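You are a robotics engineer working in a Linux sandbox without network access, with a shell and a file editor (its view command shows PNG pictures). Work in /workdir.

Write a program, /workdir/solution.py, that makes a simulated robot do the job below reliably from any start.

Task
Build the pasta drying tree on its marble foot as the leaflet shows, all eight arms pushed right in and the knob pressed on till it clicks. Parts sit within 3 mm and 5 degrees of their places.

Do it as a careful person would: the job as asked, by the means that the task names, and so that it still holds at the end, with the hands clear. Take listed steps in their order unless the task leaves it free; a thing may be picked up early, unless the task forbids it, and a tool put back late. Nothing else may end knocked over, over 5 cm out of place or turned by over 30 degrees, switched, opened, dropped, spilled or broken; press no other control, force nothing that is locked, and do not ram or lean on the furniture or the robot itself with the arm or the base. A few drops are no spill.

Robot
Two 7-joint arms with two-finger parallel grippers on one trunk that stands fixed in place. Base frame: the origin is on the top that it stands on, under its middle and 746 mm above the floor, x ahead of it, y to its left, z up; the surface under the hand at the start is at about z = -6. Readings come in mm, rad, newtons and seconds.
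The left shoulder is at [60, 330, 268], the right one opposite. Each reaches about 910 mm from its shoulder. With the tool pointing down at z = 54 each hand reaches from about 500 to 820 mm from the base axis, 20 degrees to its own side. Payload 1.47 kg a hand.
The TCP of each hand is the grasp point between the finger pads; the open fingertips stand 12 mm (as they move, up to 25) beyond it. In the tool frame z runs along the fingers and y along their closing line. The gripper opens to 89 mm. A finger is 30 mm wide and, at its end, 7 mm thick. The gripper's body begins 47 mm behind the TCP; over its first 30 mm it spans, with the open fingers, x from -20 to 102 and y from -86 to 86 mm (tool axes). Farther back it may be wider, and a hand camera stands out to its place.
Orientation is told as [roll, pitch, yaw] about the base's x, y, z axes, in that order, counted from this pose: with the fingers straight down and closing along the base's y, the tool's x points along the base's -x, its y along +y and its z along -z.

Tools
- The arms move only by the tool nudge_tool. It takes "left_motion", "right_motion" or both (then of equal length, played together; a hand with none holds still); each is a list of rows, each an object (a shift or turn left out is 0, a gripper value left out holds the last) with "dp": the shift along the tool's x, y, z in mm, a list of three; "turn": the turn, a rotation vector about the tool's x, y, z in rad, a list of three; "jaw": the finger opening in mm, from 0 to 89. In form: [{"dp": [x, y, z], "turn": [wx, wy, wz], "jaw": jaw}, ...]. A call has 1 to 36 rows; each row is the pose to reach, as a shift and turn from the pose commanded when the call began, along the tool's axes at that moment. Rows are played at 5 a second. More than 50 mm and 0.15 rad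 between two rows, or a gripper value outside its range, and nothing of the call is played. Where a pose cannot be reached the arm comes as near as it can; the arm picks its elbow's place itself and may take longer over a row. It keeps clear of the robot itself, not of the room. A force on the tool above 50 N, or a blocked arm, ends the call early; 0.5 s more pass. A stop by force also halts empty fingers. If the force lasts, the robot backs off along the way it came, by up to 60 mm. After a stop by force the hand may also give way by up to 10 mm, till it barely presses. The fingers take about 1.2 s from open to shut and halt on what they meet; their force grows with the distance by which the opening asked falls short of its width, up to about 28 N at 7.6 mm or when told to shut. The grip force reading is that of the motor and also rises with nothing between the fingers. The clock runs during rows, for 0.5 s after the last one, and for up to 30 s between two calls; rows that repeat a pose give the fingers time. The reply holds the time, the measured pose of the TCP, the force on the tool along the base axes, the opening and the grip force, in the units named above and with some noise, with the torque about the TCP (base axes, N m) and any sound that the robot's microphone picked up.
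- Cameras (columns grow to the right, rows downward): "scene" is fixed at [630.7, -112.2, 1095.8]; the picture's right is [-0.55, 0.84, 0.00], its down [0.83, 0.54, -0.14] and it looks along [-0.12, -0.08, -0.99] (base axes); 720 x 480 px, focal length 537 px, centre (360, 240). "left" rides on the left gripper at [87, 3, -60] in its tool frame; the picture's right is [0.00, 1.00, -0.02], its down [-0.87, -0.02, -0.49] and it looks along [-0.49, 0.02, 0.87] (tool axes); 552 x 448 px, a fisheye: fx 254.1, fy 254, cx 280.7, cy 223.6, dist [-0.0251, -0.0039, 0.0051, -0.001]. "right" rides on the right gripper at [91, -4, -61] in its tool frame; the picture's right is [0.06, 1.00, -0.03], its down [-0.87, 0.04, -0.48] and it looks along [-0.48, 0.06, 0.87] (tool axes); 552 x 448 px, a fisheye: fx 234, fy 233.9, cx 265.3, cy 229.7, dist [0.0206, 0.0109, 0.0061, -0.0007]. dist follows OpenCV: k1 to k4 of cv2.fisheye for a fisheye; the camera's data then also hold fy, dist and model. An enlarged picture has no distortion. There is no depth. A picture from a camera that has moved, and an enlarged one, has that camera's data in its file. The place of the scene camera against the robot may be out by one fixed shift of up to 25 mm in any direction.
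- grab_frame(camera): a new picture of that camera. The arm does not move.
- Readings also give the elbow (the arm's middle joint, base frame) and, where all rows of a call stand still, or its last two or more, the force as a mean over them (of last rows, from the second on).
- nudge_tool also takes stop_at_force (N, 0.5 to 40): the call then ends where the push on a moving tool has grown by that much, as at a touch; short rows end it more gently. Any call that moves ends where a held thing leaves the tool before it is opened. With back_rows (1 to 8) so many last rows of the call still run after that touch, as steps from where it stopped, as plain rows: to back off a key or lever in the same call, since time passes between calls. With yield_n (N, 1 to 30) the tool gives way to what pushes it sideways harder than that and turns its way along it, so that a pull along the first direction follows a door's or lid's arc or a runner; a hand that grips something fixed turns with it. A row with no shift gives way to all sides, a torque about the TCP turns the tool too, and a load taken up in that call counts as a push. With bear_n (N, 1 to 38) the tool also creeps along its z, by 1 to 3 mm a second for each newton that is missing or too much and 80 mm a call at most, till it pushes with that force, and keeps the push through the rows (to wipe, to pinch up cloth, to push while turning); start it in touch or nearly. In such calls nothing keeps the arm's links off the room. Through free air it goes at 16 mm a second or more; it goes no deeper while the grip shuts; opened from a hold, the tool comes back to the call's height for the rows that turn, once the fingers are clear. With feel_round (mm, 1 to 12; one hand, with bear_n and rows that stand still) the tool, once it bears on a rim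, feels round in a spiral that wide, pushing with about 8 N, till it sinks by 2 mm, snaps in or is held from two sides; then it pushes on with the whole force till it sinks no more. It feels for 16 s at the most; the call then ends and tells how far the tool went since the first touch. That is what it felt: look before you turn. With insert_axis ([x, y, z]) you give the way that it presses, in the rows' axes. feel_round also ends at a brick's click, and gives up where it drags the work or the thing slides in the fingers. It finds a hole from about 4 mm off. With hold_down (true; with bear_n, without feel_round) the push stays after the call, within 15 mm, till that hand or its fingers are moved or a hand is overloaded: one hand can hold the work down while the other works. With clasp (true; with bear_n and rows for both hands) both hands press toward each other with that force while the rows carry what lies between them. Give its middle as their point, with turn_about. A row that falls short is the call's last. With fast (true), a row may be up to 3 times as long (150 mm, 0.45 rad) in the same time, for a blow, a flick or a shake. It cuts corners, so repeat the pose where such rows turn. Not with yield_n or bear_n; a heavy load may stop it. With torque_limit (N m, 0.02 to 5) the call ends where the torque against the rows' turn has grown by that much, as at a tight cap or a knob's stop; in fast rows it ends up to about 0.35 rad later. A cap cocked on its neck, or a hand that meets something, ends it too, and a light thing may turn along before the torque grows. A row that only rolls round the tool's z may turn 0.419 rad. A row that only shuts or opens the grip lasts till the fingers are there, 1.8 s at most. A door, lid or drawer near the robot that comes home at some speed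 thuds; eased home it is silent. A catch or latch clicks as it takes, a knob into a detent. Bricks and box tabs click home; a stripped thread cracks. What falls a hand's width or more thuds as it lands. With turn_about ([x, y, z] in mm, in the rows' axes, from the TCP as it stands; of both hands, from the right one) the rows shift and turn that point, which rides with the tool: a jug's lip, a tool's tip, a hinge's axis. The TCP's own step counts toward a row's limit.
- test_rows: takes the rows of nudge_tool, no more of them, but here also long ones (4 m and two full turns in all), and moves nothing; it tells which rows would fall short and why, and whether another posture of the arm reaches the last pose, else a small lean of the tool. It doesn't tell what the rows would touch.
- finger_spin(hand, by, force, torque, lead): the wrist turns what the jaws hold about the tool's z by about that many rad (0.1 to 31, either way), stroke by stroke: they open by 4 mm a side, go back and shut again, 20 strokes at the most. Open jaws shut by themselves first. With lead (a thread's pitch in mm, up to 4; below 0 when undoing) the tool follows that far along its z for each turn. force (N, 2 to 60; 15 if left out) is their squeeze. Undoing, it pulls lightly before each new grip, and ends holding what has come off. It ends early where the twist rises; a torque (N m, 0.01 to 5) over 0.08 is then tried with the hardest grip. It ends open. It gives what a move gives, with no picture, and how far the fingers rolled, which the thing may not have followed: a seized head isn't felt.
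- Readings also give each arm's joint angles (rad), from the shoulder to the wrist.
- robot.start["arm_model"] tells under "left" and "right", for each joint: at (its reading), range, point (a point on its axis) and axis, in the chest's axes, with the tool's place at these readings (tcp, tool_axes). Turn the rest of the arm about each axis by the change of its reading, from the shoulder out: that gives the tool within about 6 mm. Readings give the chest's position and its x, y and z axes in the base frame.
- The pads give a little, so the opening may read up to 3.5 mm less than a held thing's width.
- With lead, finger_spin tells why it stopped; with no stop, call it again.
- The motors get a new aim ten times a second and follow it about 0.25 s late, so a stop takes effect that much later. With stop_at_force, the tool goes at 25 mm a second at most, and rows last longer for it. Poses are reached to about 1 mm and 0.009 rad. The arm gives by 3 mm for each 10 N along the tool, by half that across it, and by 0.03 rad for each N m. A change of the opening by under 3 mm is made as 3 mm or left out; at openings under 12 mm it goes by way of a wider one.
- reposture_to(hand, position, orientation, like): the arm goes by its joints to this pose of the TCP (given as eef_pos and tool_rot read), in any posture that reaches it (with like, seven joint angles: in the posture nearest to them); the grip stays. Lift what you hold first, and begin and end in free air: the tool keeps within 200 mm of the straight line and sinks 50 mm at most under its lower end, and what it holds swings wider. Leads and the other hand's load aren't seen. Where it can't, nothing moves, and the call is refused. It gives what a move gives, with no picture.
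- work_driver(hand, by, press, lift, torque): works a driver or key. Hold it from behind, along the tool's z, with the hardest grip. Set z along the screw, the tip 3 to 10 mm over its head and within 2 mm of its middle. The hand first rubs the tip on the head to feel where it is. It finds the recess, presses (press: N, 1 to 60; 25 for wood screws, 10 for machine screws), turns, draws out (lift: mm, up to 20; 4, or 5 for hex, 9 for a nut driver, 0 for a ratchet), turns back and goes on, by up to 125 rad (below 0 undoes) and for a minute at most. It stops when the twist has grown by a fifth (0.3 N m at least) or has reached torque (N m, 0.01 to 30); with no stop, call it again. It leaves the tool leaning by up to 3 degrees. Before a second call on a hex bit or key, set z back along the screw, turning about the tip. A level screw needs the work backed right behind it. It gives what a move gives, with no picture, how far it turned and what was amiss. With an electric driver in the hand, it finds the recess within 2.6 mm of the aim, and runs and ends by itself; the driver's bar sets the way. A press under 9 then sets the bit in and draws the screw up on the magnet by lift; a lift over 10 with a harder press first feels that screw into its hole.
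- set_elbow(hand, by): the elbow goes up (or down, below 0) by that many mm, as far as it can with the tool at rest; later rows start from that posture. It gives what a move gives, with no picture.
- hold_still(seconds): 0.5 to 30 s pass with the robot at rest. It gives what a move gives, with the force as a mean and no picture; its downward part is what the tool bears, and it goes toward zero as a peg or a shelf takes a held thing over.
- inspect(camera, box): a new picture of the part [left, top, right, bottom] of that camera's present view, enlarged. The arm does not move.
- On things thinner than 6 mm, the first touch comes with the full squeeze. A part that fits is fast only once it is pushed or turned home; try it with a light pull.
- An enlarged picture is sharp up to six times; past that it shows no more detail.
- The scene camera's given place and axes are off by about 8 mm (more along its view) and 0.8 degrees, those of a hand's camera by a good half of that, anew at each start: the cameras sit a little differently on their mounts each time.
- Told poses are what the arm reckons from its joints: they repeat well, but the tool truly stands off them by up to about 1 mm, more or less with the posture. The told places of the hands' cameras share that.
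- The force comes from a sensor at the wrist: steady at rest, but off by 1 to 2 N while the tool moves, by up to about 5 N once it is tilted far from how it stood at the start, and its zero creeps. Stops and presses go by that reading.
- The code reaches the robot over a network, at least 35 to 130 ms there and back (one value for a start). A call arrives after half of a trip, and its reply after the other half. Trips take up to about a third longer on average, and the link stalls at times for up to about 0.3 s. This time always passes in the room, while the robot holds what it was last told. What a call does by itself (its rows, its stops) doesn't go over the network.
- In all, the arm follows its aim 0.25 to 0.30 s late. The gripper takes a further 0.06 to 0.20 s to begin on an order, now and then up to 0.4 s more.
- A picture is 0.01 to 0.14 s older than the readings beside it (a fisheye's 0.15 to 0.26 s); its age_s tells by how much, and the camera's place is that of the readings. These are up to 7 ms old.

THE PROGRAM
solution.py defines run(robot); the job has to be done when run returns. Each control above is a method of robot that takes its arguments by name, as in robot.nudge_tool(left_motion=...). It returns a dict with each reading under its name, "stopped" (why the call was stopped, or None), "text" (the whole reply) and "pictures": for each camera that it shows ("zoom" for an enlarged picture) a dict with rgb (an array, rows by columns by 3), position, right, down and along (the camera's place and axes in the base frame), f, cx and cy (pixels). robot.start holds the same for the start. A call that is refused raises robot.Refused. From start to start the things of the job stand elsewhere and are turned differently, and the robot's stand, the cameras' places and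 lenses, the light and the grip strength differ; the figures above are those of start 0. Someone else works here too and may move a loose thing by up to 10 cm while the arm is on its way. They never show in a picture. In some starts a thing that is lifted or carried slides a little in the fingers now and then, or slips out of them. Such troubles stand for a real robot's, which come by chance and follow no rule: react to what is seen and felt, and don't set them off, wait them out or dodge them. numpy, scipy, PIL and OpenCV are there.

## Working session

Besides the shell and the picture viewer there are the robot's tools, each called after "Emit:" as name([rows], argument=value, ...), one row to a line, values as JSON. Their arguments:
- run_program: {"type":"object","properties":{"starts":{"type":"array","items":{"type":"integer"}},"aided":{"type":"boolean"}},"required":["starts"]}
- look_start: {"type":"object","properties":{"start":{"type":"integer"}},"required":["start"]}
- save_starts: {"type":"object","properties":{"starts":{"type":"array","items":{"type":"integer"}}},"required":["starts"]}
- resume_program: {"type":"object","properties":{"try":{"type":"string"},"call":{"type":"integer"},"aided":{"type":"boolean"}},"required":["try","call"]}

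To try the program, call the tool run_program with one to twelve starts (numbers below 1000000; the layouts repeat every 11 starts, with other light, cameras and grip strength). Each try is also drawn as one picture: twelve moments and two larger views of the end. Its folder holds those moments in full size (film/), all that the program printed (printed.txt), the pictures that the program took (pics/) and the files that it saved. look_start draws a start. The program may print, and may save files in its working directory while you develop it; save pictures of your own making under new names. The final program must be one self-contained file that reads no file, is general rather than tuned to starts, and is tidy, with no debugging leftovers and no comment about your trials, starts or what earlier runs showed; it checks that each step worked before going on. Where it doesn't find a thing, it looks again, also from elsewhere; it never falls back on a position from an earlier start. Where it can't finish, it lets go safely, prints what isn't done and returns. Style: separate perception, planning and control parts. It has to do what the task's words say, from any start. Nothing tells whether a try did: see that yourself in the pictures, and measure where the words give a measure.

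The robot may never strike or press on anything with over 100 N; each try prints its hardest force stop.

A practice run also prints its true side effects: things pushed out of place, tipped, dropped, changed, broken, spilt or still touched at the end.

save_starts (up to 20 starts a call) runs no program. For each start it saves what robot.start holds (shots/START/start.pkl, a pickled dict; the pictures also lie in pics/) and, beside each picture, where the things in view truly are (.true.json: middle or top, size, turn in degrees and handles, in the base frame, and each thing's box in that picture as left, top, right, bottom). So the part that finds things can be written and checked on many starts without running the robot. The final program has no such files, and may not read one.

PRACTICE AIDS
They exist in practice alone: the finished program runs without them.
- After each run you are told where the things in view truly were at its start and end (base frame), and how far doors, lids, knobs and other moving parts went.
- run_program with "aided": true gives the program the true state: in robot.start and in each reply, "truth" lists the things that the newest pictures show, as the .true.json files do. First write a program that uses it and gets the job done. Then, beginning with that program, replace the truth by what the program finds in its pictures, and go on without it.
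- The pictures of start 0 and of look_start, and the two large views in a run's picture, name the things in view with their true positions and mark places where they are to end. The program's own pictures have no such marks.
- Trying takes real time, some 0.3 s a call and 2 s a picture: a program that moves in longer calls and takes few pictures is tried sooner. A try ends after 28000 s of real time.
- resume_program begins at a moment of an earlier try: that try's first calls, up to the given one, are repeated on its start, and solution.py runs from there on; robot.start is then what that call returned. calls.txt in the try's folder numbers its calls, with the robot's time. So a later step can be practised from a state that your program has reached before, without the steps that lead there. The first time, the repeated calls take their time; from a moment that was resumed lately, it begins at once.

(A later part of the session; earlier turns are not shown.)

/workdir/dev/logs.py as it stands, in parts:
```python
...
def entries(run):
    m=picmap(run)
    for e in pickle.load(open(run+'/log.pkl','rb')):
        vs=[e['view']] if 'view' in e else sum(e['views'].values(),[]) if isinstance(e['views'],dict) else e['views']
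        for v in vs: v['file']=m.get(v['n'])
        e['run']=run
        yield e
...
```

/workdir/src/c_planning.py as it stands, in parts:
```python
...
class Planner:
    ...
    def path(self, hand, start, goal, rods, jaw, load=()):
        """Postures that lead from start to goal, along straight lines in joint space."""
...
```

```bash
cd /workdir; sed -n 250,521p src/e_job.py; cat dev/shim.py dev/stub.py dev/study.py dev/study3.py dev/logs.py
```

```text
    def set_post(self):
        rig, world = self.rig, self.world
        if world.foot is None:
            self.measure_foot()
        world.stand = self.tactics.stand()
        choice, home = self.bring("post")
        hand = choice.hand
        foot = self.sight.fit("socket", world.foot, [self.look(hand, self.sight.bounds("socket", world.foot, 14))], "level")
        if foot is None:
            world.foot = None
            raise Setback("the foot is not where it was")
        home, world.foot = foot @ inverse(world.foot) @ home, foot
        for offset in PECKS:
            self.check_hold()
            if self.lower(shifted(home, offset), -POST_LENGTH / 2, TENON_LENGTH * world.scale, 14) < 4:
                break
            rig.reach(hand, shifted(rig.aim[hand], UP * 25), step=10)
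        else:
            raise Setback("the post won't go into the foot")
        self.shift_foot(hand, home)
        self.let_go(hand, OPENING["post"], backed(rig.aim[hand], 70))
        world.post_stands = True

    def shift_foot(self, hand, post):
        """Slides the foot by the post to where the tree has room."""
        rig, world = self.rig, self.world
        grip = post @ inverse(self.load.held)
        shift, angle = origin(world.stand) - origin(world.foot), turn_of(inverse(world.foot) @ world.stand)[2]
        if np.linalg.norm(shift) > 6 or abs(angle) > 8 * DEG:
            play = unit(shift + 1e-6) * min(7, np.linalg.norm(shift) / 2)
            beyond = angle + 3.5 * DEG * np.sign(angle) * (abs(angle) > 8 * DEG)
            way = [shifted(turned(grip, origin(post), share * beyond), share * (shift + play))
                   for share in (0, 0.5, 1)]
            rig.reach(hand, *way, step=6, free=False)
            grip, world.foot = shifted(turned(grip, origin(post), angle), shift), world.stand
        rig.reach(hand, grip, step=6, free=False)

    def set_head(self):
        rig, world = self.rig, self.world
        choice, home = self.bring("head")
        hand = choice.hand
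        post = world.foot @ pose(UP * (POST_LENGTH / 2 - TENON_LENGTH) * world.scale)
        rig.reach(hand, choice.poses[0] @ pose(-X * 50))
        found = self.sight.fit("post", post, [self.look(hand, self.sight.bounds("post", post, 20))], "standing")
        if found is None:
            raise Setback("the post is not where it was")
        home, world.foot = found @ inverse(post) @ home, found @ inverse(post) @ world.foot
        for offset, twist in itertools.product(PECKS, (0, choice.option)):
            self.check_hold()
            goal = shifted(turned(home, origin(home), twist), offset)
            if self.lower(goal, 0, TENON_LENGTH * world.scale, 6) < 6:
                break
            rig.reach(hand, shifted(rig.aim[hand], UP * 12), step=10)
        else:
            raise Setback("the head won't go onto the post")
        rig.reach(hand, goal @ inverse(self.load.held), free=False)
        self.let_go(hand, OPENING["head"], shifted(rig.aim[hand], UP * 55))
        world.head = world.foot @ pose(UP * (POST_LENGTH - 2 * TENON_LENGTH) * world.scale)
        self.see_head(hand)

    def see_head(self, hand):
        world = self.world
        head = self.sight.fit("head", world.head, [self.look(hand, self.sight.bounds("head", world.head, 22))], "standing")
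        if head is None:
            raise Setback("the head is not where it was")
        world.head = head

    def free_knob(self):
        """Moves the knob aside if the tree's arms would keep the hands from it."""
        rig, world = self.rig, self.world
        if not self.load:
            self.need("knob")
            if self.tactics.knob_is_handy(world.loose["knob"][0]):
                return
            self.take("knob", world.loose["knob"][0])
        self.put_down()

    def put_down(self):
        """Puts the load on a free spot of the table from which it is easily taken."""
        rig, load = self.rig, self.load
        choice = self.tactics.putting(load.hand, load.kind, load.held)
        hand = self.begin(choice, f"put the {load.kind} down")
        self.check_hold()
        self.aim_load(shifted(choice.option, UP * 10), 0)
        idle = rig.force(hand)
        rig.move(hand, shifted(rig.aim[hand], -UP * 13), step=2, guard=3, free=False)
        self.ease(hand, idle)
        self.let_go(hand, OPENING[load.kind], shifted(rig.aim[hand], UP * 15), choice.poses[0])
        self.world.loose[load.kind].append(choice.option)

    def turn_tree(self, angle):
        rig, world = self.rig, self.world
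        choice = self.tactics.turning(angle)
        hand = self.begin(choice, "turn the tree", jaw=36)
        rig.reach(hand, choice.poses[1], step=5, guard=4)
        if not 5 < rig.grip(hand, 0) < 14:
            raise Setback("the fingers missed the arm by which to turn the tree")
        start = rig.pose(hand)
        way = [turned(rig.aim[hand], origin(world.head), share * angle) for share in np.linspace(0, 1, 9)[1:]]
        rig.move(hand, *way, step=6, free=False)
        motion = rig.pose(hand) @ inverse(start)
        world.head = motion @ world.head
        self.let_go(hand, 30, shifted(rig.aim[hand], UP * 50))

    def fit_arm(self):
        rig, world = self.rig, self.world
        if not self.load:
            self.need("dowel", 8 - len(world.filled))
            angle, hand, dowel = self.tactics.next_arm()
            if angle:
                self.turn_tree(angle)
            self.take("dowel", dowel, [hand])
        hand = self.load.hand
        fit, hold = max((self.tactics.fitting(hand, hole, self.load.held) for hole in self.tactics.open_holes()),
                        key=lambda pair: pair[0].mark)
        self.begin(fit, "bring the dowel to a hole")
        self.check_load()
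        holder = self.hold_head(hold)
        self.enter_dowel(hand, holder, fit.option)
        self.press_dowel(hand, holder, fit.option)
        if len(world.filled) == 8:
            self.centre_play(holder)
        self.let_go(holder, OPENING["head"], shifted(rig.aim[holder], UP * 55))

    def hold_head(self, hold):
        rig = self.rig
        holder = self.begin(hold, "hold the head", jaw=OPENING["head"], alone=False)
        self.see_head(holder)
        grip = self.tactics.neck_grip(bearing(axis(hold.poses[0], 0)))
        rig.reach(holder, shifted(grip, UP * 28))
        idle = rig.force(holder)
        rig.move(holder, grip, step=3, guard=4, free=False)
        self.ease(holder, idle)
        if abs(rig.grip(holder, 0) - WIDTH["head"] * self.world.scale) > 4:
            raise Setback("the fingers missed the head's neck")
        return holder

    def enter_dowel(self, hand, holder, hole):
        """Starts the carried dowel in its hole, guided by the camera of the hand that holds the head."""
        rig, world, load = self.rig, self.world, self.load
        depth = HOLE_DEPTH * world.scale
        self.see_head(holder)
        seat = world.seat(hole)
        views = []
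        for gap in (45, 14):
            rig.reach(hand, seat @ pose(UP * (depth + gap)) @ inverse(load.held))
            tool = rig.pose(hand)
            views.append(self.look(holder, self.sight.bounds("dowel", tool @ load.held, 14, held=True)).within(tool))
        held = self.sight.fit("dowel", load.held, views, "held")
        if held is None:
            raise Setback("the dowel is not to be seen in the fingers")
        load.held = held
        for offset in PECKS:
            self.aim_load(seat @ pose(offset + UP * (depth + 4)), -DOWEL_LENGTH / 2)
            before, idle = rig.aim[hand], rig.force(hand)
            rig.reach(hand, shifted(before, -9 * axis(seat)), step=2, free=False)
            self.check_load()
            if (rig.force(hand) - idle) @ axis(seat) < 5:
                rig.reach(hand, shifted(before, -19 * axis(seat)), shifted(before, -13 * axis(seat)), step=2, free=False)
                return
            rig.reach(hand, before, step=5)
        rig.reach(hand, shifted(before, 40 * axis(seat)))
        raise Setback("the dowel won't go into its hole")

    def press_dowel(self, hand, holder, hole):
        """Lets go of the started dowel and pushes it home by its end, against the hand on the neck."""
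        rig, world = self.rig, self.world
        seat = world.seat(hole)
        behind = self.tactics.push_pose(seat @ pose(UP * (HOLE_DEPTH * world.scale + 2)))
        self.let_go(hand, 26, shifted(rig.aim[hand], 45 * axis(seat)), behind)
        world.filled.add(hole)
        rig.grip(hand, 0)
        rest = origin(rig.aim[holder])
        for _ in range(4):
            home = self.push_end(hand, holder, seat)
            rig.move_both({hand: origin(behind) - origin(rig.aim[hand]), holder: rest - origin(rig.aim[holder])}, 5)
            if home:
                break
        else:
            print("NOT HOME")
        rig.reach(hand, shifted(rig.aim[hand], UP * 50))

    def push_end(self, hand, holder, seat):
        """Pushes harder and harder. The holder keeps its place; the pusher yields so as not to bend
        the dowel, which would jam. Tells whether the dowel has met the bottom of its hole."""
        rig, out = self.rig, axis(seat)
        idle, idle_moment, holder_idle = rig.force(hand), rig.moment(hand), rig.force(holder)
        anchor, root = origin(rig.pose(holder)), self.world.on_axis(seat, (HOLE_DEPTH - DOWEL_LENGTH) / 2)
        length = np.linalg.norm(origin(self.tactics.push_pose(seat)) - root)
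        shifts, hard_at = {hand: -20 * out, holder: 4 * out}, []
        for _ in range(18):
            if not rig.move_both(shifts, int(np.linalg.norm(shifts[hand]) / 4) + 1):
                break
            push, give = rig.force(hand) - idle, anchor - origin(rig.pose(holder))
            lever = origin(rig.pose(hand)) + give - root
            bending = 1000 * (rig.moment(hand) - idle_moment) + np.cross(lever, push)
            sideways = np.cross(bending, lever) / (lever @ lever)
            force, short = push @ out, np.linalg.norm(lever) - length
            print('    press', np.round([force, short], 1), sideways, (rig.force(holder) - holder_idle)[2].round(1))
            hard_at = hard_at + [short] if force > SEATING_FORCE - 8 else []
            if len(hard_at) > 2 and force > SEATING_FORCE and short < 0.5 and hard_at[-3] - short < 0.7:
                return True
            advance = np.clip((SEATING_FORCE + 4 - force) / 2, -2, 7)
            give[2] = np.clip((rig.force(holder) - holder_idle)[2] / 6, -1, 1)
            shifts = {hand: (give @ out - advance) * out + np.clip((2.5 if short > 0 else 1) * sideways, -3, 3),
                      holder: give + 0.25 * advance * unit(out * [1, 1, 0])}
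        return False

    def centre_play(self, holder):
        """Turns the head to the middle of the play that the post has in it and in the foot."""
        rig = self.rig
        start, idle, stops = rig.aim[holder], rig.moment(holder)[2], []
        for sense in (1, -1):
            rig.twist(holder, sense * 22 * DEG, 0.12)
            stops.append(turn_of(inverse(start) @ rig.pose(holder))[2])
            print('    twist', np.degrees(stops), rig.moment(holder))
        rig.move(holder, start @ pose(turn=UP * np.mean(stops)), step=2, free=False)

    def set_knob(self):
        rig, world = self.rig, self.world
        choice, home = self.bring("knob")
        hand = choice.hand
        self.see_head(hand)
        home = shifted(home, world.on_axis(world.head, NECK_TOP) - origin(home))
        for offset in PECKS:
            self.check_hold()
            short = self.lower(shifted(home, offset), 0, (PEG_TOP - NECK_TOP) * world.scale, 12)
            print('    knob short', short)
            if rig.heard("snap", "click") or short < 7:
                break
            rig.reach(hand, shifted(rig.aim[hand], UP * 20), step=10)
        else:
            raise Setback("the knob won't go onto its peg")
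        clicked = rig.heard("snap", "click")
        top = tool_pose(world.on_axis(world.head, NECK_TOP + KNOB_HEIGHT) + UP * FINGERTIP, bearing(axis(rig.aim[hand], 0)))
        self.let_go(hand, OPENING["knob"], shifted(rig.aim[hand], UP * 40), shifted(top, UP * 14))
        rig.grip(hand, 0)
        idle, sink = rig.force(hand), 18
        for _ in range(12):
            astray = (origin(top) - origin(rig.pose(hand))) * [1, 1, 0]
            rig.move(hand, shifted(rig.aim[hand], astray - UP * sink), step=3, free=False)
            force, clicked = (rig.force(hand) - idle)[2], clicked or rig.heard("snap", "click")
            print('    knob', force, rig.pose(hand)[2, 3] - top[2, 3], clicked)
            if force > (20 if clicked else SEATING_FORCE):
                break
            sink = np.clip((SEATING_FORCE + 3 - force) / 3, 1, 5)
        rig.reach(hand, shifted(top, UP * 50), step=10)

    def clear_hands(self):
        for hand in OTHER:
            self.park(hand)

    def attempt(self, step, tries=5):
        for left in reversed(range(tries)):
            try:
                return step()
            except Setback as trouble:
                print(f"{step.__name__}: {trouble}")
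                if not left:
                    raise
                self.recover()

    def steps(self):
        return ([self.get_ready, self.find_parts, self.measure_foot, self.set_post, self.set_head, self.free_knob]
                + [self.fit_arm] * 8 + [self.set_knob, self.clear_hands])


def run(robot):
    job = Job(robot)
    for step in job.steps():
        job.attempt(step)

# ---------------- dev shim
import pickle as _pk, time as _tm, traceback as _tb, sys as _sys
np.set_printoptions(precision=1,suppress=True,linewidth=220)
D=type('D',(),dict(n=0,truth=[],log=[],t0=_tm.time(),job=None))
_call=Rig.call
def call(self,control,**a):
    try: r=_call(self,control,**a)
    except Setback:
        print('   . REFUSED',control,{k:np.round(v,2).tolist() for k,v in a.items() if k in('position','orientation','like')},self.posture(a['hand']).tolist() if 'hand' in a else ''); raise
    D.n+=1
    if r.get('pictures'):
        for k,p in r['pictures'].items(): p['n']=D.n; p['name']=k; p['truth']=r.get('truth')
        if r.get('truth'): D.truth=r['truth']
    elif VERBOSE:
        f=_sys._getframe(1)
        while f.f_code.co_name in('move','reach','travel','go','grip','move_both','begin'): f=f.f_back
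        for h in [h for h in OTHER if h+'_motion' in a or a.get('hand')==h]:
            ex=[x[:150] for x in r['text'].split('\n') if not x.startswith(('left_','right_','chest','time','head pan')) and 'joints allow' not in x]
            print('   .',D.n,f.f_code.co_name,control[:3],h[0],r['time'],np.array(r[h+'_eef_pos']),'F',self.force(h),'M',r[h+'_moment'],'o',r[h+'_opening'],('dq %.2f'%np.abs(self.posture(h)-a['like']).max()) if 'like' in a else '',ex or '')
    return r
Rig.call=call
NAMES={'foot':'marble foot','socket':'marble foot','post':'square post','head':'round head','dowel':'dowel arm','knob':'green knob'}
def true_pose(kind,t,w,guess=None):
    c=np.array(t['centre'],float); y=t['yaw']*DEG; s=w.scale
    def near(y,per): return y if guess is None else bearing(axis(guess,0))+wrap(y-bearing(axis(guess,0)),per)
    if kind in('foot','socket'): return pose([c[0],c[1],(c[2]+13*s+t['foot_top_z'][1])/2],UP*near(y,np.pi/2))
    if kind=='head': return pose(c-UP*38.5*s,UP*near(y,np.pi/4))
    if kind=='knob': return pose(c-UP*14.5*s,UP*near(0,1e-6))
    if kind=='post' and (t['tilt']<30 or t['tilt']>150): return pose(c,UP*near(y,np.pi/2))
    d=heading(y+(np.pi/2 if kind=='post' else 0))
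    if guess is not None and d@axis(guess)<0: d=-d
    return pose_along(c,d)
def vmeta(v): return dict(n=v.picture['n'],name=v.picture['name'],camera=v.camera,tool=v.tool,truth=v.picture['truth'])
def wmeta(w): return _pk.loads(_pk.dumps(vars(w)))
def run(robot):
    job=D.job=Job(robot)
    try:
        for step in job.steps()[:STEPS]:
            print('##',step.__name__,'call',D.n,'t',job.rig.reading['time'],'real',int(_tm.time()-D.t0))
            job.attempt(step,TRIES)
    except Exception: print(_tb.format_exc()[-1500:])
    _pk.dump(D.log,open('log.pkl','wb'))
    print(' '*2000+'\n'+'## end call',D.n,'t',job.rig.reading['time'],'real',int(_tm.time()-D.t0),'filled',len(job.world.filled))
def scan(self,view,hidden,seen):
    D.log.append(dict(f='scan',view=vmeta(view),hidden=hidden,world=wmeta(self.world),kinds=list(seen)))
    for kind in seen:
        for t in D.truth:
            if t['name']==NAMES[kind] and t['centre'][2]<60:
                p=true_pose(kind,t,self.world)
                if all(np.linalg.norm(origin(p)-origin(q))>8 for _,q in seen[kind]): seen[kind].append((0.5 if STEPS==3 else 2,p))
def calibrate(self,views):
    w=self.world; D.log.append(dict(f='calibrate',views={h:[vmeta(v) for v in vs] for h,vs in views.items()},world=wmeta(w),mounts=dict(self.mounts)))
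    t=[t for t in D.truth if t['name']=='marble foot'][0]; w.scale=t['size'][0]/170; w.foot=true_pose('foot',t,w); w.table=w.foot[2,3]-26*w.scale
    return {}
def fit(self,kind,guess,views,how):
    w=self.world; D.log.append(dict(f='fit',kind=kind,guess=guess.copy(),views=[vmeta(v) for v in views],how=how,world=wmeta(w),tools={h:D.job.rig.pose(h) for h in OTHER},jaws={h:D.job.rig.opening(h) for h in OTHER}))
    if how=='held' or not views[-1].picture['truth']: return guess
    c=[true_pose(kind,t,w,guess) for t in D.truth if t['name']==NAMES[kind]]
    if not c: return guess if how!='lying' else None
    p=min(c,key=lambda p:np.linalg.norm(origin(p)-origin(guess)))
    print('  fit',kind,how,origin(p)-origin(guess),[(t['centre'],t['yaw'],t['tilt']) for t in D.truth if t['name']==NAMES[kind] and kind!='dowel'])
    return p if np.linalg.norm(origin(p)-origin(guess))<22 else None
Sight.scan=scan; Sight.calibrate=calibrate; Sight.fit=fit; Sight.rails=lambda self,d,v: np.empty((0,3))
import pickle,time,sys
exec(open('src/a_geometry.py').read()); exec(open('src/c_planning.py').read())
from tools_truth import truth
np.set_printoptions(precision=2,suppress=True,linewidth=200)
def told(st,h):
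    T=np.eye(4); T[:3,:3]=Rotation.from_euler('xyz',st[h+'_tool_rot']).as_matrix()@np.diag([-1.,1,-1]); T[:3,3]=st[h+'_eef_pos']; return T
def cam(st,h):
    p=st['pictures'][h]; C=np.eye(4); C[:3]=np.column_stack([p['right'],p['down'],p['along'],p['position']]); return inverse(told(st,h))@C
def setup(s):
    st=pickle.load(open(f'shots/{s}/start.pkl','rb')); T=truth(s)
    if s+11<20:
        for t in truth(s+11):
            if not any(o['name']==t['name'] and np.hypot(*(np.array(o['centre'])-t['centre'])[:2])<15 for o in T): T.append(t)
    w=World(); f=[t for t in T if t['name']=='marble foot'][0]; w.scale=f['size'][0]/170; w.table=f['foot_top_z'][0]
    for t in T:
        c=np.array(t['centre']); y=t['yaw']*DEG; n=t['name']
        if n=='marble foot': w.foot=pose([*c[:2],w.table+26*w.scale],UP*y); w.outline+=[(c+80*heading(a))[:2] for a in range(6)]
        if n=='square post': w.loose['post'].append(pose_along([*c[:2],w.table+13*w.scale],heading(y+np.pi/2*POSTOFF))); 
        if n=='dowel arm': w.loose['dowel'].append(pose_along([*c[:2],w.table+17*w.scale],heading(y+np.pi/2*DOWOFF)))
        if n=='round head': w.loose['head'].append(pose([*c[:2],w.table],UP*y)); w.outline.append(c[:2])
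        if n=='green knob': w.loose['knob'].append(pose([*c[:2],w.table])); w.outline.append(c[:2])
    for p in w.loose['post']+w.loose['dowel']: w.outline+=[w.on_axis(p,z)[:2] for z in(-80,80)]
    arms={h:ArmModel(st,h,cam(st,h)) for h in OTHER}
    return st,w,Planner(w,arms)
def why(pl,hand,poses,jaw,without=None,swings=SWINGS,rods=None):
    arm=pl.arms[hand]; res=[]
    for sw in swings:
        worst=(99,'')
        for k,T in enumerate(poses):
            Q,ok=arm.follow(T[None],Q) if k else arm.solve(T[None],sw)
            if not ok[0]: worst=(-999,f'ik{k}'); break
            c,r=arm.balls(Q,jaw,(),False)
            own=(np.linalg.norm(c[0,WRIST_BALL:,None]-c[0,None,:UPPER_ARM_BALLS],axis=-1)-r[WRIST_BALL:,None]-r[:UPPER_ARM_BALLS]).min()
            t=[(own,'own'),(130*arm.freedom(Q)[0],'free%s'%Q[0].round(1))]
            for b in range(COLUMN_BALLS,len(r)):
                cb,rb=c[:,b:b+1],r[b:b+1]
                t+=[(rod_gaps(cb,rb,pl.obstacles(without))[0],f'obst b{b}'),(rod_gaps(cb,rb,pl.arm_rods(OTHER[hand],pl.rest[OTHER[hand]]) if rods is None else rods)[0],f'arm b{b}'),(2*pl.room_gaps(cb,rb)[0]-10,f'room b{b}'),(10+15*(cb[0,0,2]-rb[0]-pl.world.table-CLUTTER),f'table b{b}')]
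            m=min(t); worst=min(worst,(int(m[0]),m[1]+f'@{k} sw{sw}'))
        res.append(worst)
    return max(res)
POSTOFF=1;DOWOFF=0
if __name__=='__main__':
    st,w,pl=setup(0)
    for h in OTHER:
        q=np.array([st[h+'_joint angles']]); print(pl.arms[h].tool(q)[0]-told(st,h), pl.rest[h], pl.arms[h].solve(told(st,h)[None],0.))
    exec(open('dev/lib0.py').read().split('def project')[1].join(['def project','']))
    p=st['pictures']['scene']
    for k in('post','dowel'):
        print(k,project(p,[w.on_axis(w.loose[k][0],z) for z in(-80,80)]))
exec(open('dev/study.py').read().split("if __name__")[0])
def lean(T): return int(round(np.degrees(np.arcsin(-T[2,0]))))
for s in map(int,sys.argv[1:]):
    t0=time.time(); st,w,pl=setup(s); tc=Tactics(w,pl)
    print('L',s,[len(tc.calibration_tour(h)) for h in OTHER],end=' ')
    w.stand=tc.stand(); print('drag %d post %.0f'%(np.linalg.norm(origin(w.stand)-origin(w.foot)),tc.taking('post',w.loose['post'][0]).mark),end=' '); site=origin(w.stand); w.post_stands=True; w.foot=w.stand; print('head %.0f'%tc.taking('head',w.loose['head'][0]).mark,end=' '); w.loose['head']=[]; w.head=w.foot@pose(UP*140*w.scale)
    print('knob %.0f'%tc.taking('knob',w.loose['knob'][0]).mark,end=' | ')
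    while len(w.filled)<8:
        try: a,h,d=tc.next_arm()
        except Setback as e: print(e); break
        if a: w.head=turned(w.head,origin(w.head),a)
        c=tc.taking('dowel',d,[h]); fit,hold=max((tc.fitting(h,k,c.option) for k in tc.open_holes()),key=lambda p:p[0].mark)
        rods=pl.arm_rods(OTHER[h],pl.rest[OTHER[h]]); L=load_balls('dowel',c.option,w.scale)
        def n(*a):
            try: return len(pl.path(*a))
            except Setback: return 'X'
        lift=pl.arms[h].follow(shifted(c.poses[2],UP*55)[None],c.postures[2:3])[0][0]
        ps=[n(h,pl.rest[h],c.postures[0],rods,60),n(h,lift,fit.postures[0],rods,11,L),n(OTHER[h],pl.rest[OTHER[h]],hold.postures[0],pl.arm_rods(h,fit.postures[0],11,L),50)]
        print('%s%s%.0f/%.0f%s'%('t' if a else '',h[0],c.mark-100,fit.mark-100,'X'*('X' in ps)),end=' ')
        w.filled.add(fit.option); w.loose['dowel']=[x for x in w.loose['dowel'] if x is not d]
    print('time',round(time.time()-t0,1))
import pickle,glob,os,json,sys,numpy as np
from PIL import Image
def picmap(run):
    ns=[int(l.split()[0]) for l in open(run+'/calls.txt') if 'inspect' in l or 'grab_frame' in l]
    fs=sorted([f for f in glob.glob(run+'/pics/*.png') if not os.path.basename(f).startswith('000')],key=lambda f:int(os.path.basename(f).split('_')[0]))
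    return dict(zip(ns,fs))
def picture(f):
    p=json.load(open(f[:-4]+'.json')); p['rgb']=np.array(Image.open(f).convert('RGB')); p['file']=f; return p
def entries(run):
    m=picmap(run)
    for e in pickle.load(open(run+'/log.pkl','rb')):
        vs=[e['view']] if 'view' in e else sum(e['views'].values(),[]) if isinstance(e['views'],dict) else e['views']
        for v in vs: v['file']=m.get(v['n'])
        e['run']=run
        yield e
if __name__=='__main__':
    sys.path.insert(0,'/workdir'); from sheet import sheet
    fs=[]
    for a in sys.argv[3:]:
        if a.isdigit(): fs.append(m[int(a)])
        else: m=picmap('/workdir/runs/'+a)
    sheet(fs,'/workdir/pics/s.png',int(sys.argv[1]),int(sys.argv[2]))
```

```bash
cd /workdir; cat sheet.py tools_truth.py; ls runs | tail -30; python3 - <<'E'
import sys; sys.path.insert(0,'dev')
from logs import *
for e in entries('runs/023_start6'):
    vs=[e['view']] if 'view' in e else sum(e['views'].values(),[]) if isinstance(e['views'],dict) else e['views']
    print(e['f'],e.get('kind'),e.get('how'),[v['n'] for v in vs],end=' | ')
E
```

```text
import sys,glob
from PIL import Image
def sheet(files,out,cols=2,w=None):
    ims=[Image.open(f).convert('RGB') if isinstance(f,str) else Image.fromarray(f) for f in files]
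    if w: ims=[i.resize((w,int(i.size[1]*w/i.size[0])),Image.LANCZOS) for i in ims]
    W=max(i.size[0] for i in ims);H=max(i.size[1] for i in ims)
    rows=(len(ims)+cols-1)//cols
    s=Image.new('RGB',(W*cols,H*rows))
    for k,i in enumerate(ims): s.paste(i,((k%cols)*W,(k//cols)*H))
    s.save(out)
if __name__=='__main__':
    sheet(sys.argv[4:],sys.argv[1],int(sys.argv[2]),int(sys.argv[3]) or None)
import json,pickle,sys
def truth(s):
    out=[]
    for c in ('scene','left','right'):
        for t in json.load(open(f'shots/{s}/pics/000_{c}.true.json'))['things']:
            if not any(o['name']==t['name'] and o['centre']==t['centre'] for o in out): out.append(t)
    return out
if __name__=='__main__':
  for s in range(20):
    d=pickle.load(open(f'shots/{s}/start.pkl','rb'))
    print('---',s,'L',d['left_eef_pos'],'R',d['right_eef_pos'],'cam',d['pictures']['scene']['position'],d['pictures']['scene']['f'])
    n=0
    for t in truth(s):
        if t['name']=='dowel arm':
            n+=1
            if n>1: continue
        if s>11 and t['name'] not in('marble foot','square post','round head','dowel arm','green knob'): continue
        print('  ',t['name'],[int(v) for v in t['centre']],[int(v) for v in t['size']],int(t['yaw']),t['foot_top_z'], {k:v for k,v in t.items() if k not in('name','centre','size','yaw','foot_top_z','box','tilt')} or '')
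008_start2
009_start2
010_start2
011_start2
012_start2
013_start2
014_start2
015_start2
016_start2
017_start2
018_start2
019_start8
020_start2
021_start6
022_start6
023_start6
024_start11
024_start12
024_start14
024_start15
025_start14
026_start22
026_start24
026_start25
026_start26
026_start27
026_start29
026_start30
026_start31
026_start32
scan None None [12] | calibrate None None [19, 22, 25, 29, 33, 39, 43, 46, 49, 53] | fit post lying [57, 59] | fit socket level [67] | fit post held [68] | fit head lying [78, 80] | fit post standing [89] | fit head held [90] | fit head standing [97] | fit knob lying [104, 106] | fit knob held [113] | fit dowel lying [124, 126] | fit head standing [135] | fit head standing [139] | fit dowel held [141, 143] | fit dowel lying [173, 175] | fit head standing [186] | fit head standing [190] | fit dowel held [192, 194] | fit dowel lying [233, 235] | fit head standing [247] | fit head standing [251] | fit dowel held [253, 255] | fit dowel lying [295, 297] | fit head standing [307] | fit head standing [311] | fit dowel held [313, 315] | fit dowel lying [344, 346] | fit head standing [355] | fit head standing [359] | fit dowel held [361, 363] | fit dowel lying [400, 402] | fit head standing [414] | fit head standing [418] | fit dowel held [420, 422] | fit dowel lying [451, 453] | fit head standing [462] | fit head standing [466] | fit dowel held [468, 470] | fit dowel lying [507, 509] | fit head standing [519] | fit head standing [523] | fit dowel held [525, 527] | fit knob lying [561, 563] | fit head standing [571] | fit knob held [572] | 
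```

```bash
cd /workdir; python3 dev/logs.py 5 380 023_start6 12 19 25 39 49 57 59 67 68 78 80 89 90 97 104 106 113 124 126 135
```

```text
(no output)
```

View /workdir/pics/s.png

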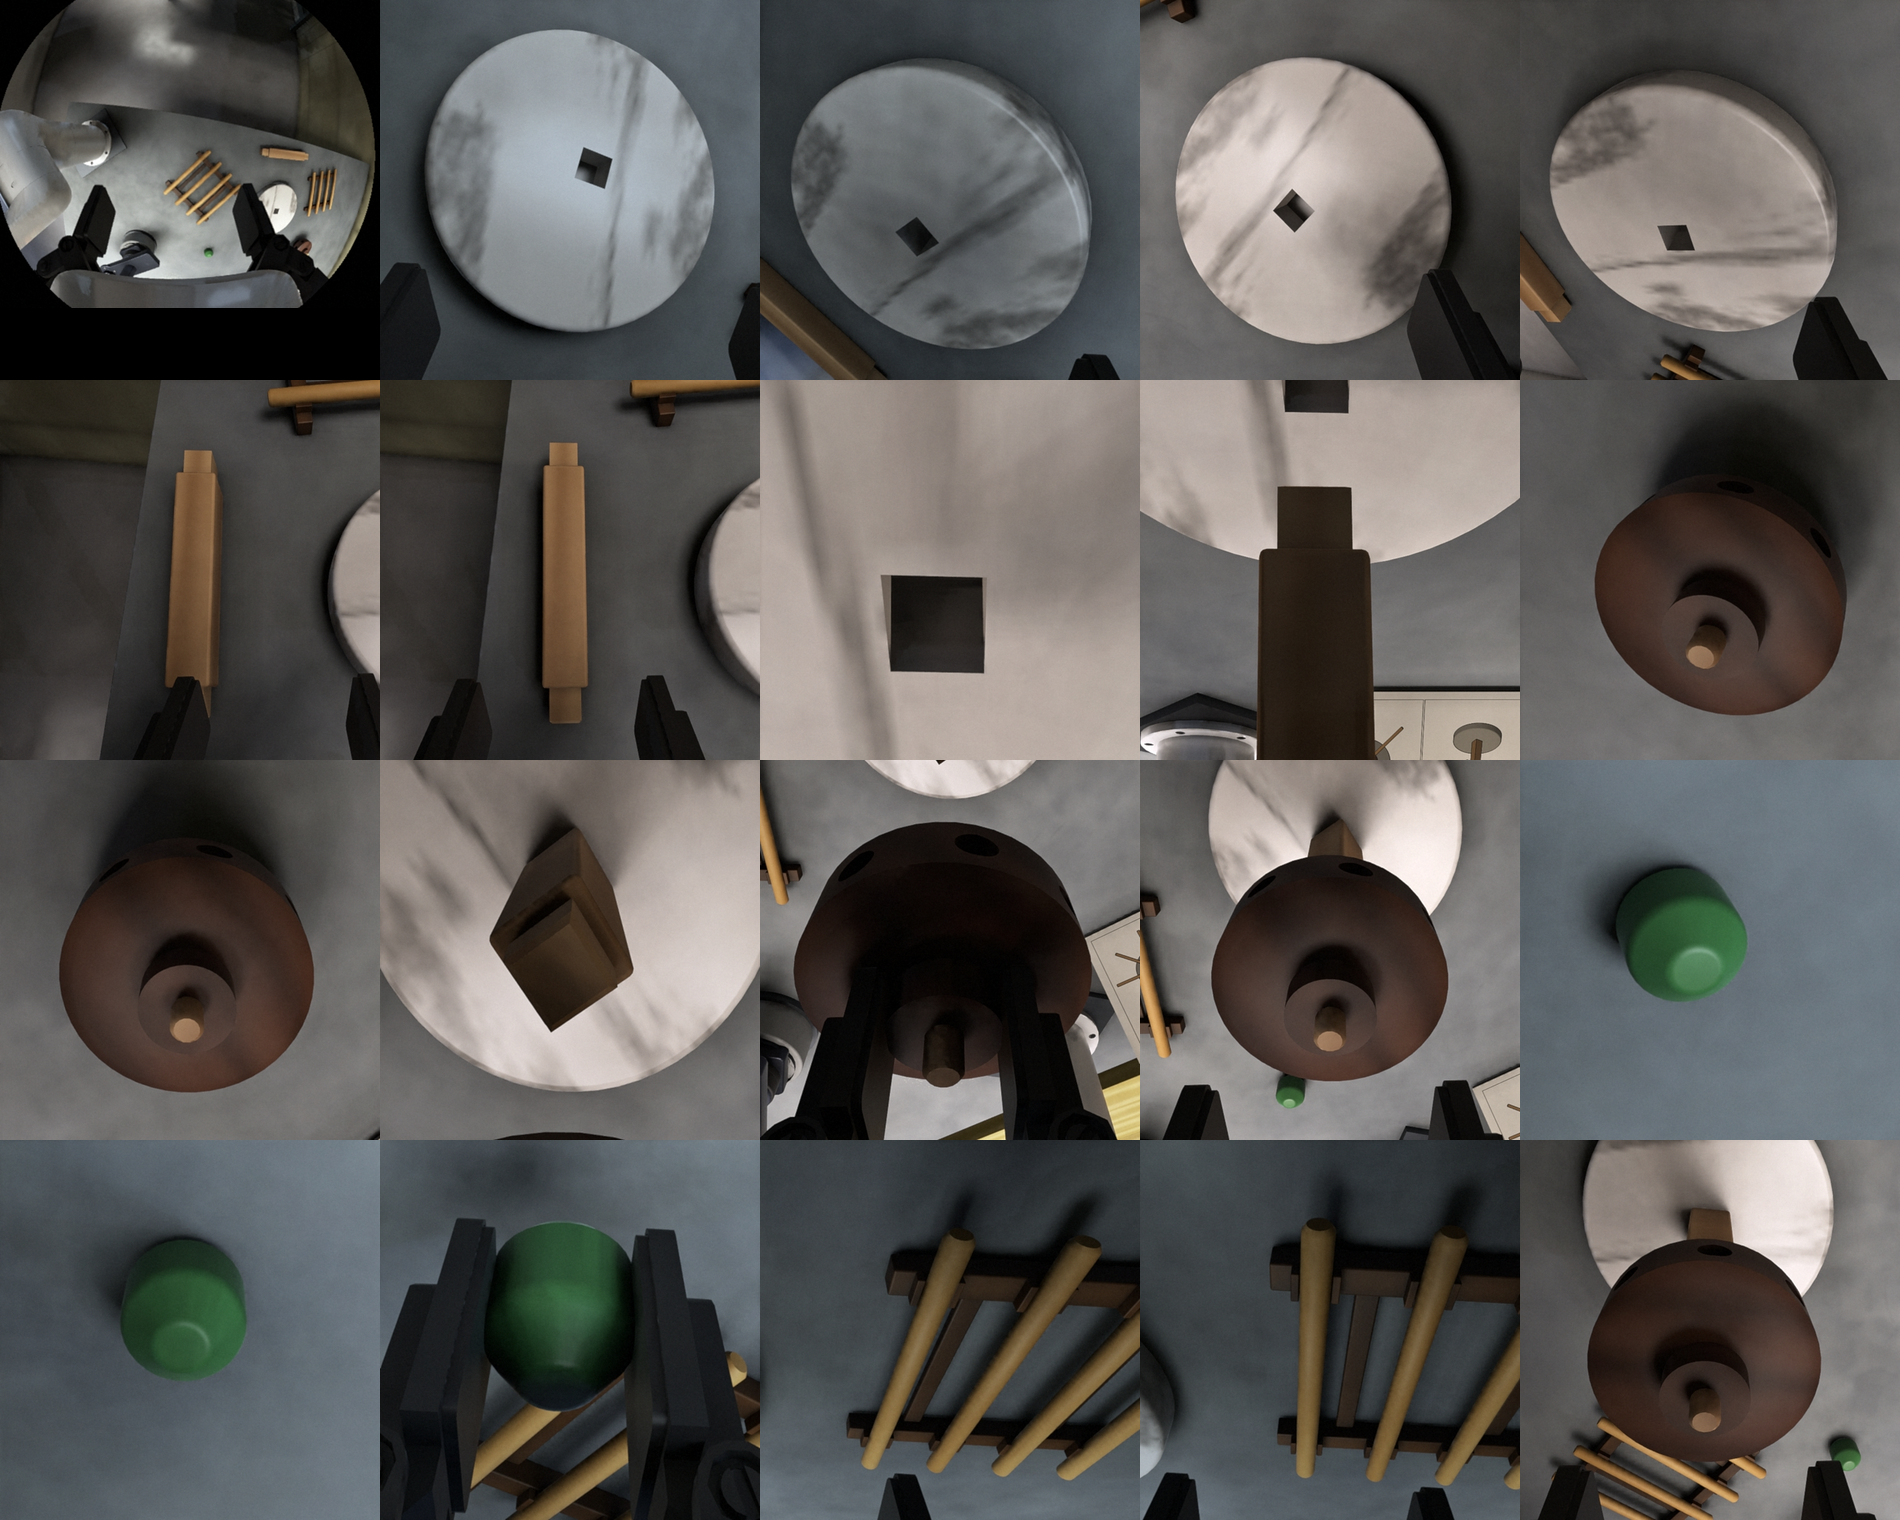

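```bash
cd /workdir; python3 dev/logs.py 5 380 023_start6 139 141 143 307 311 313 315 414 418 422 519 523 527 571 572
```

```text
(no output)
```

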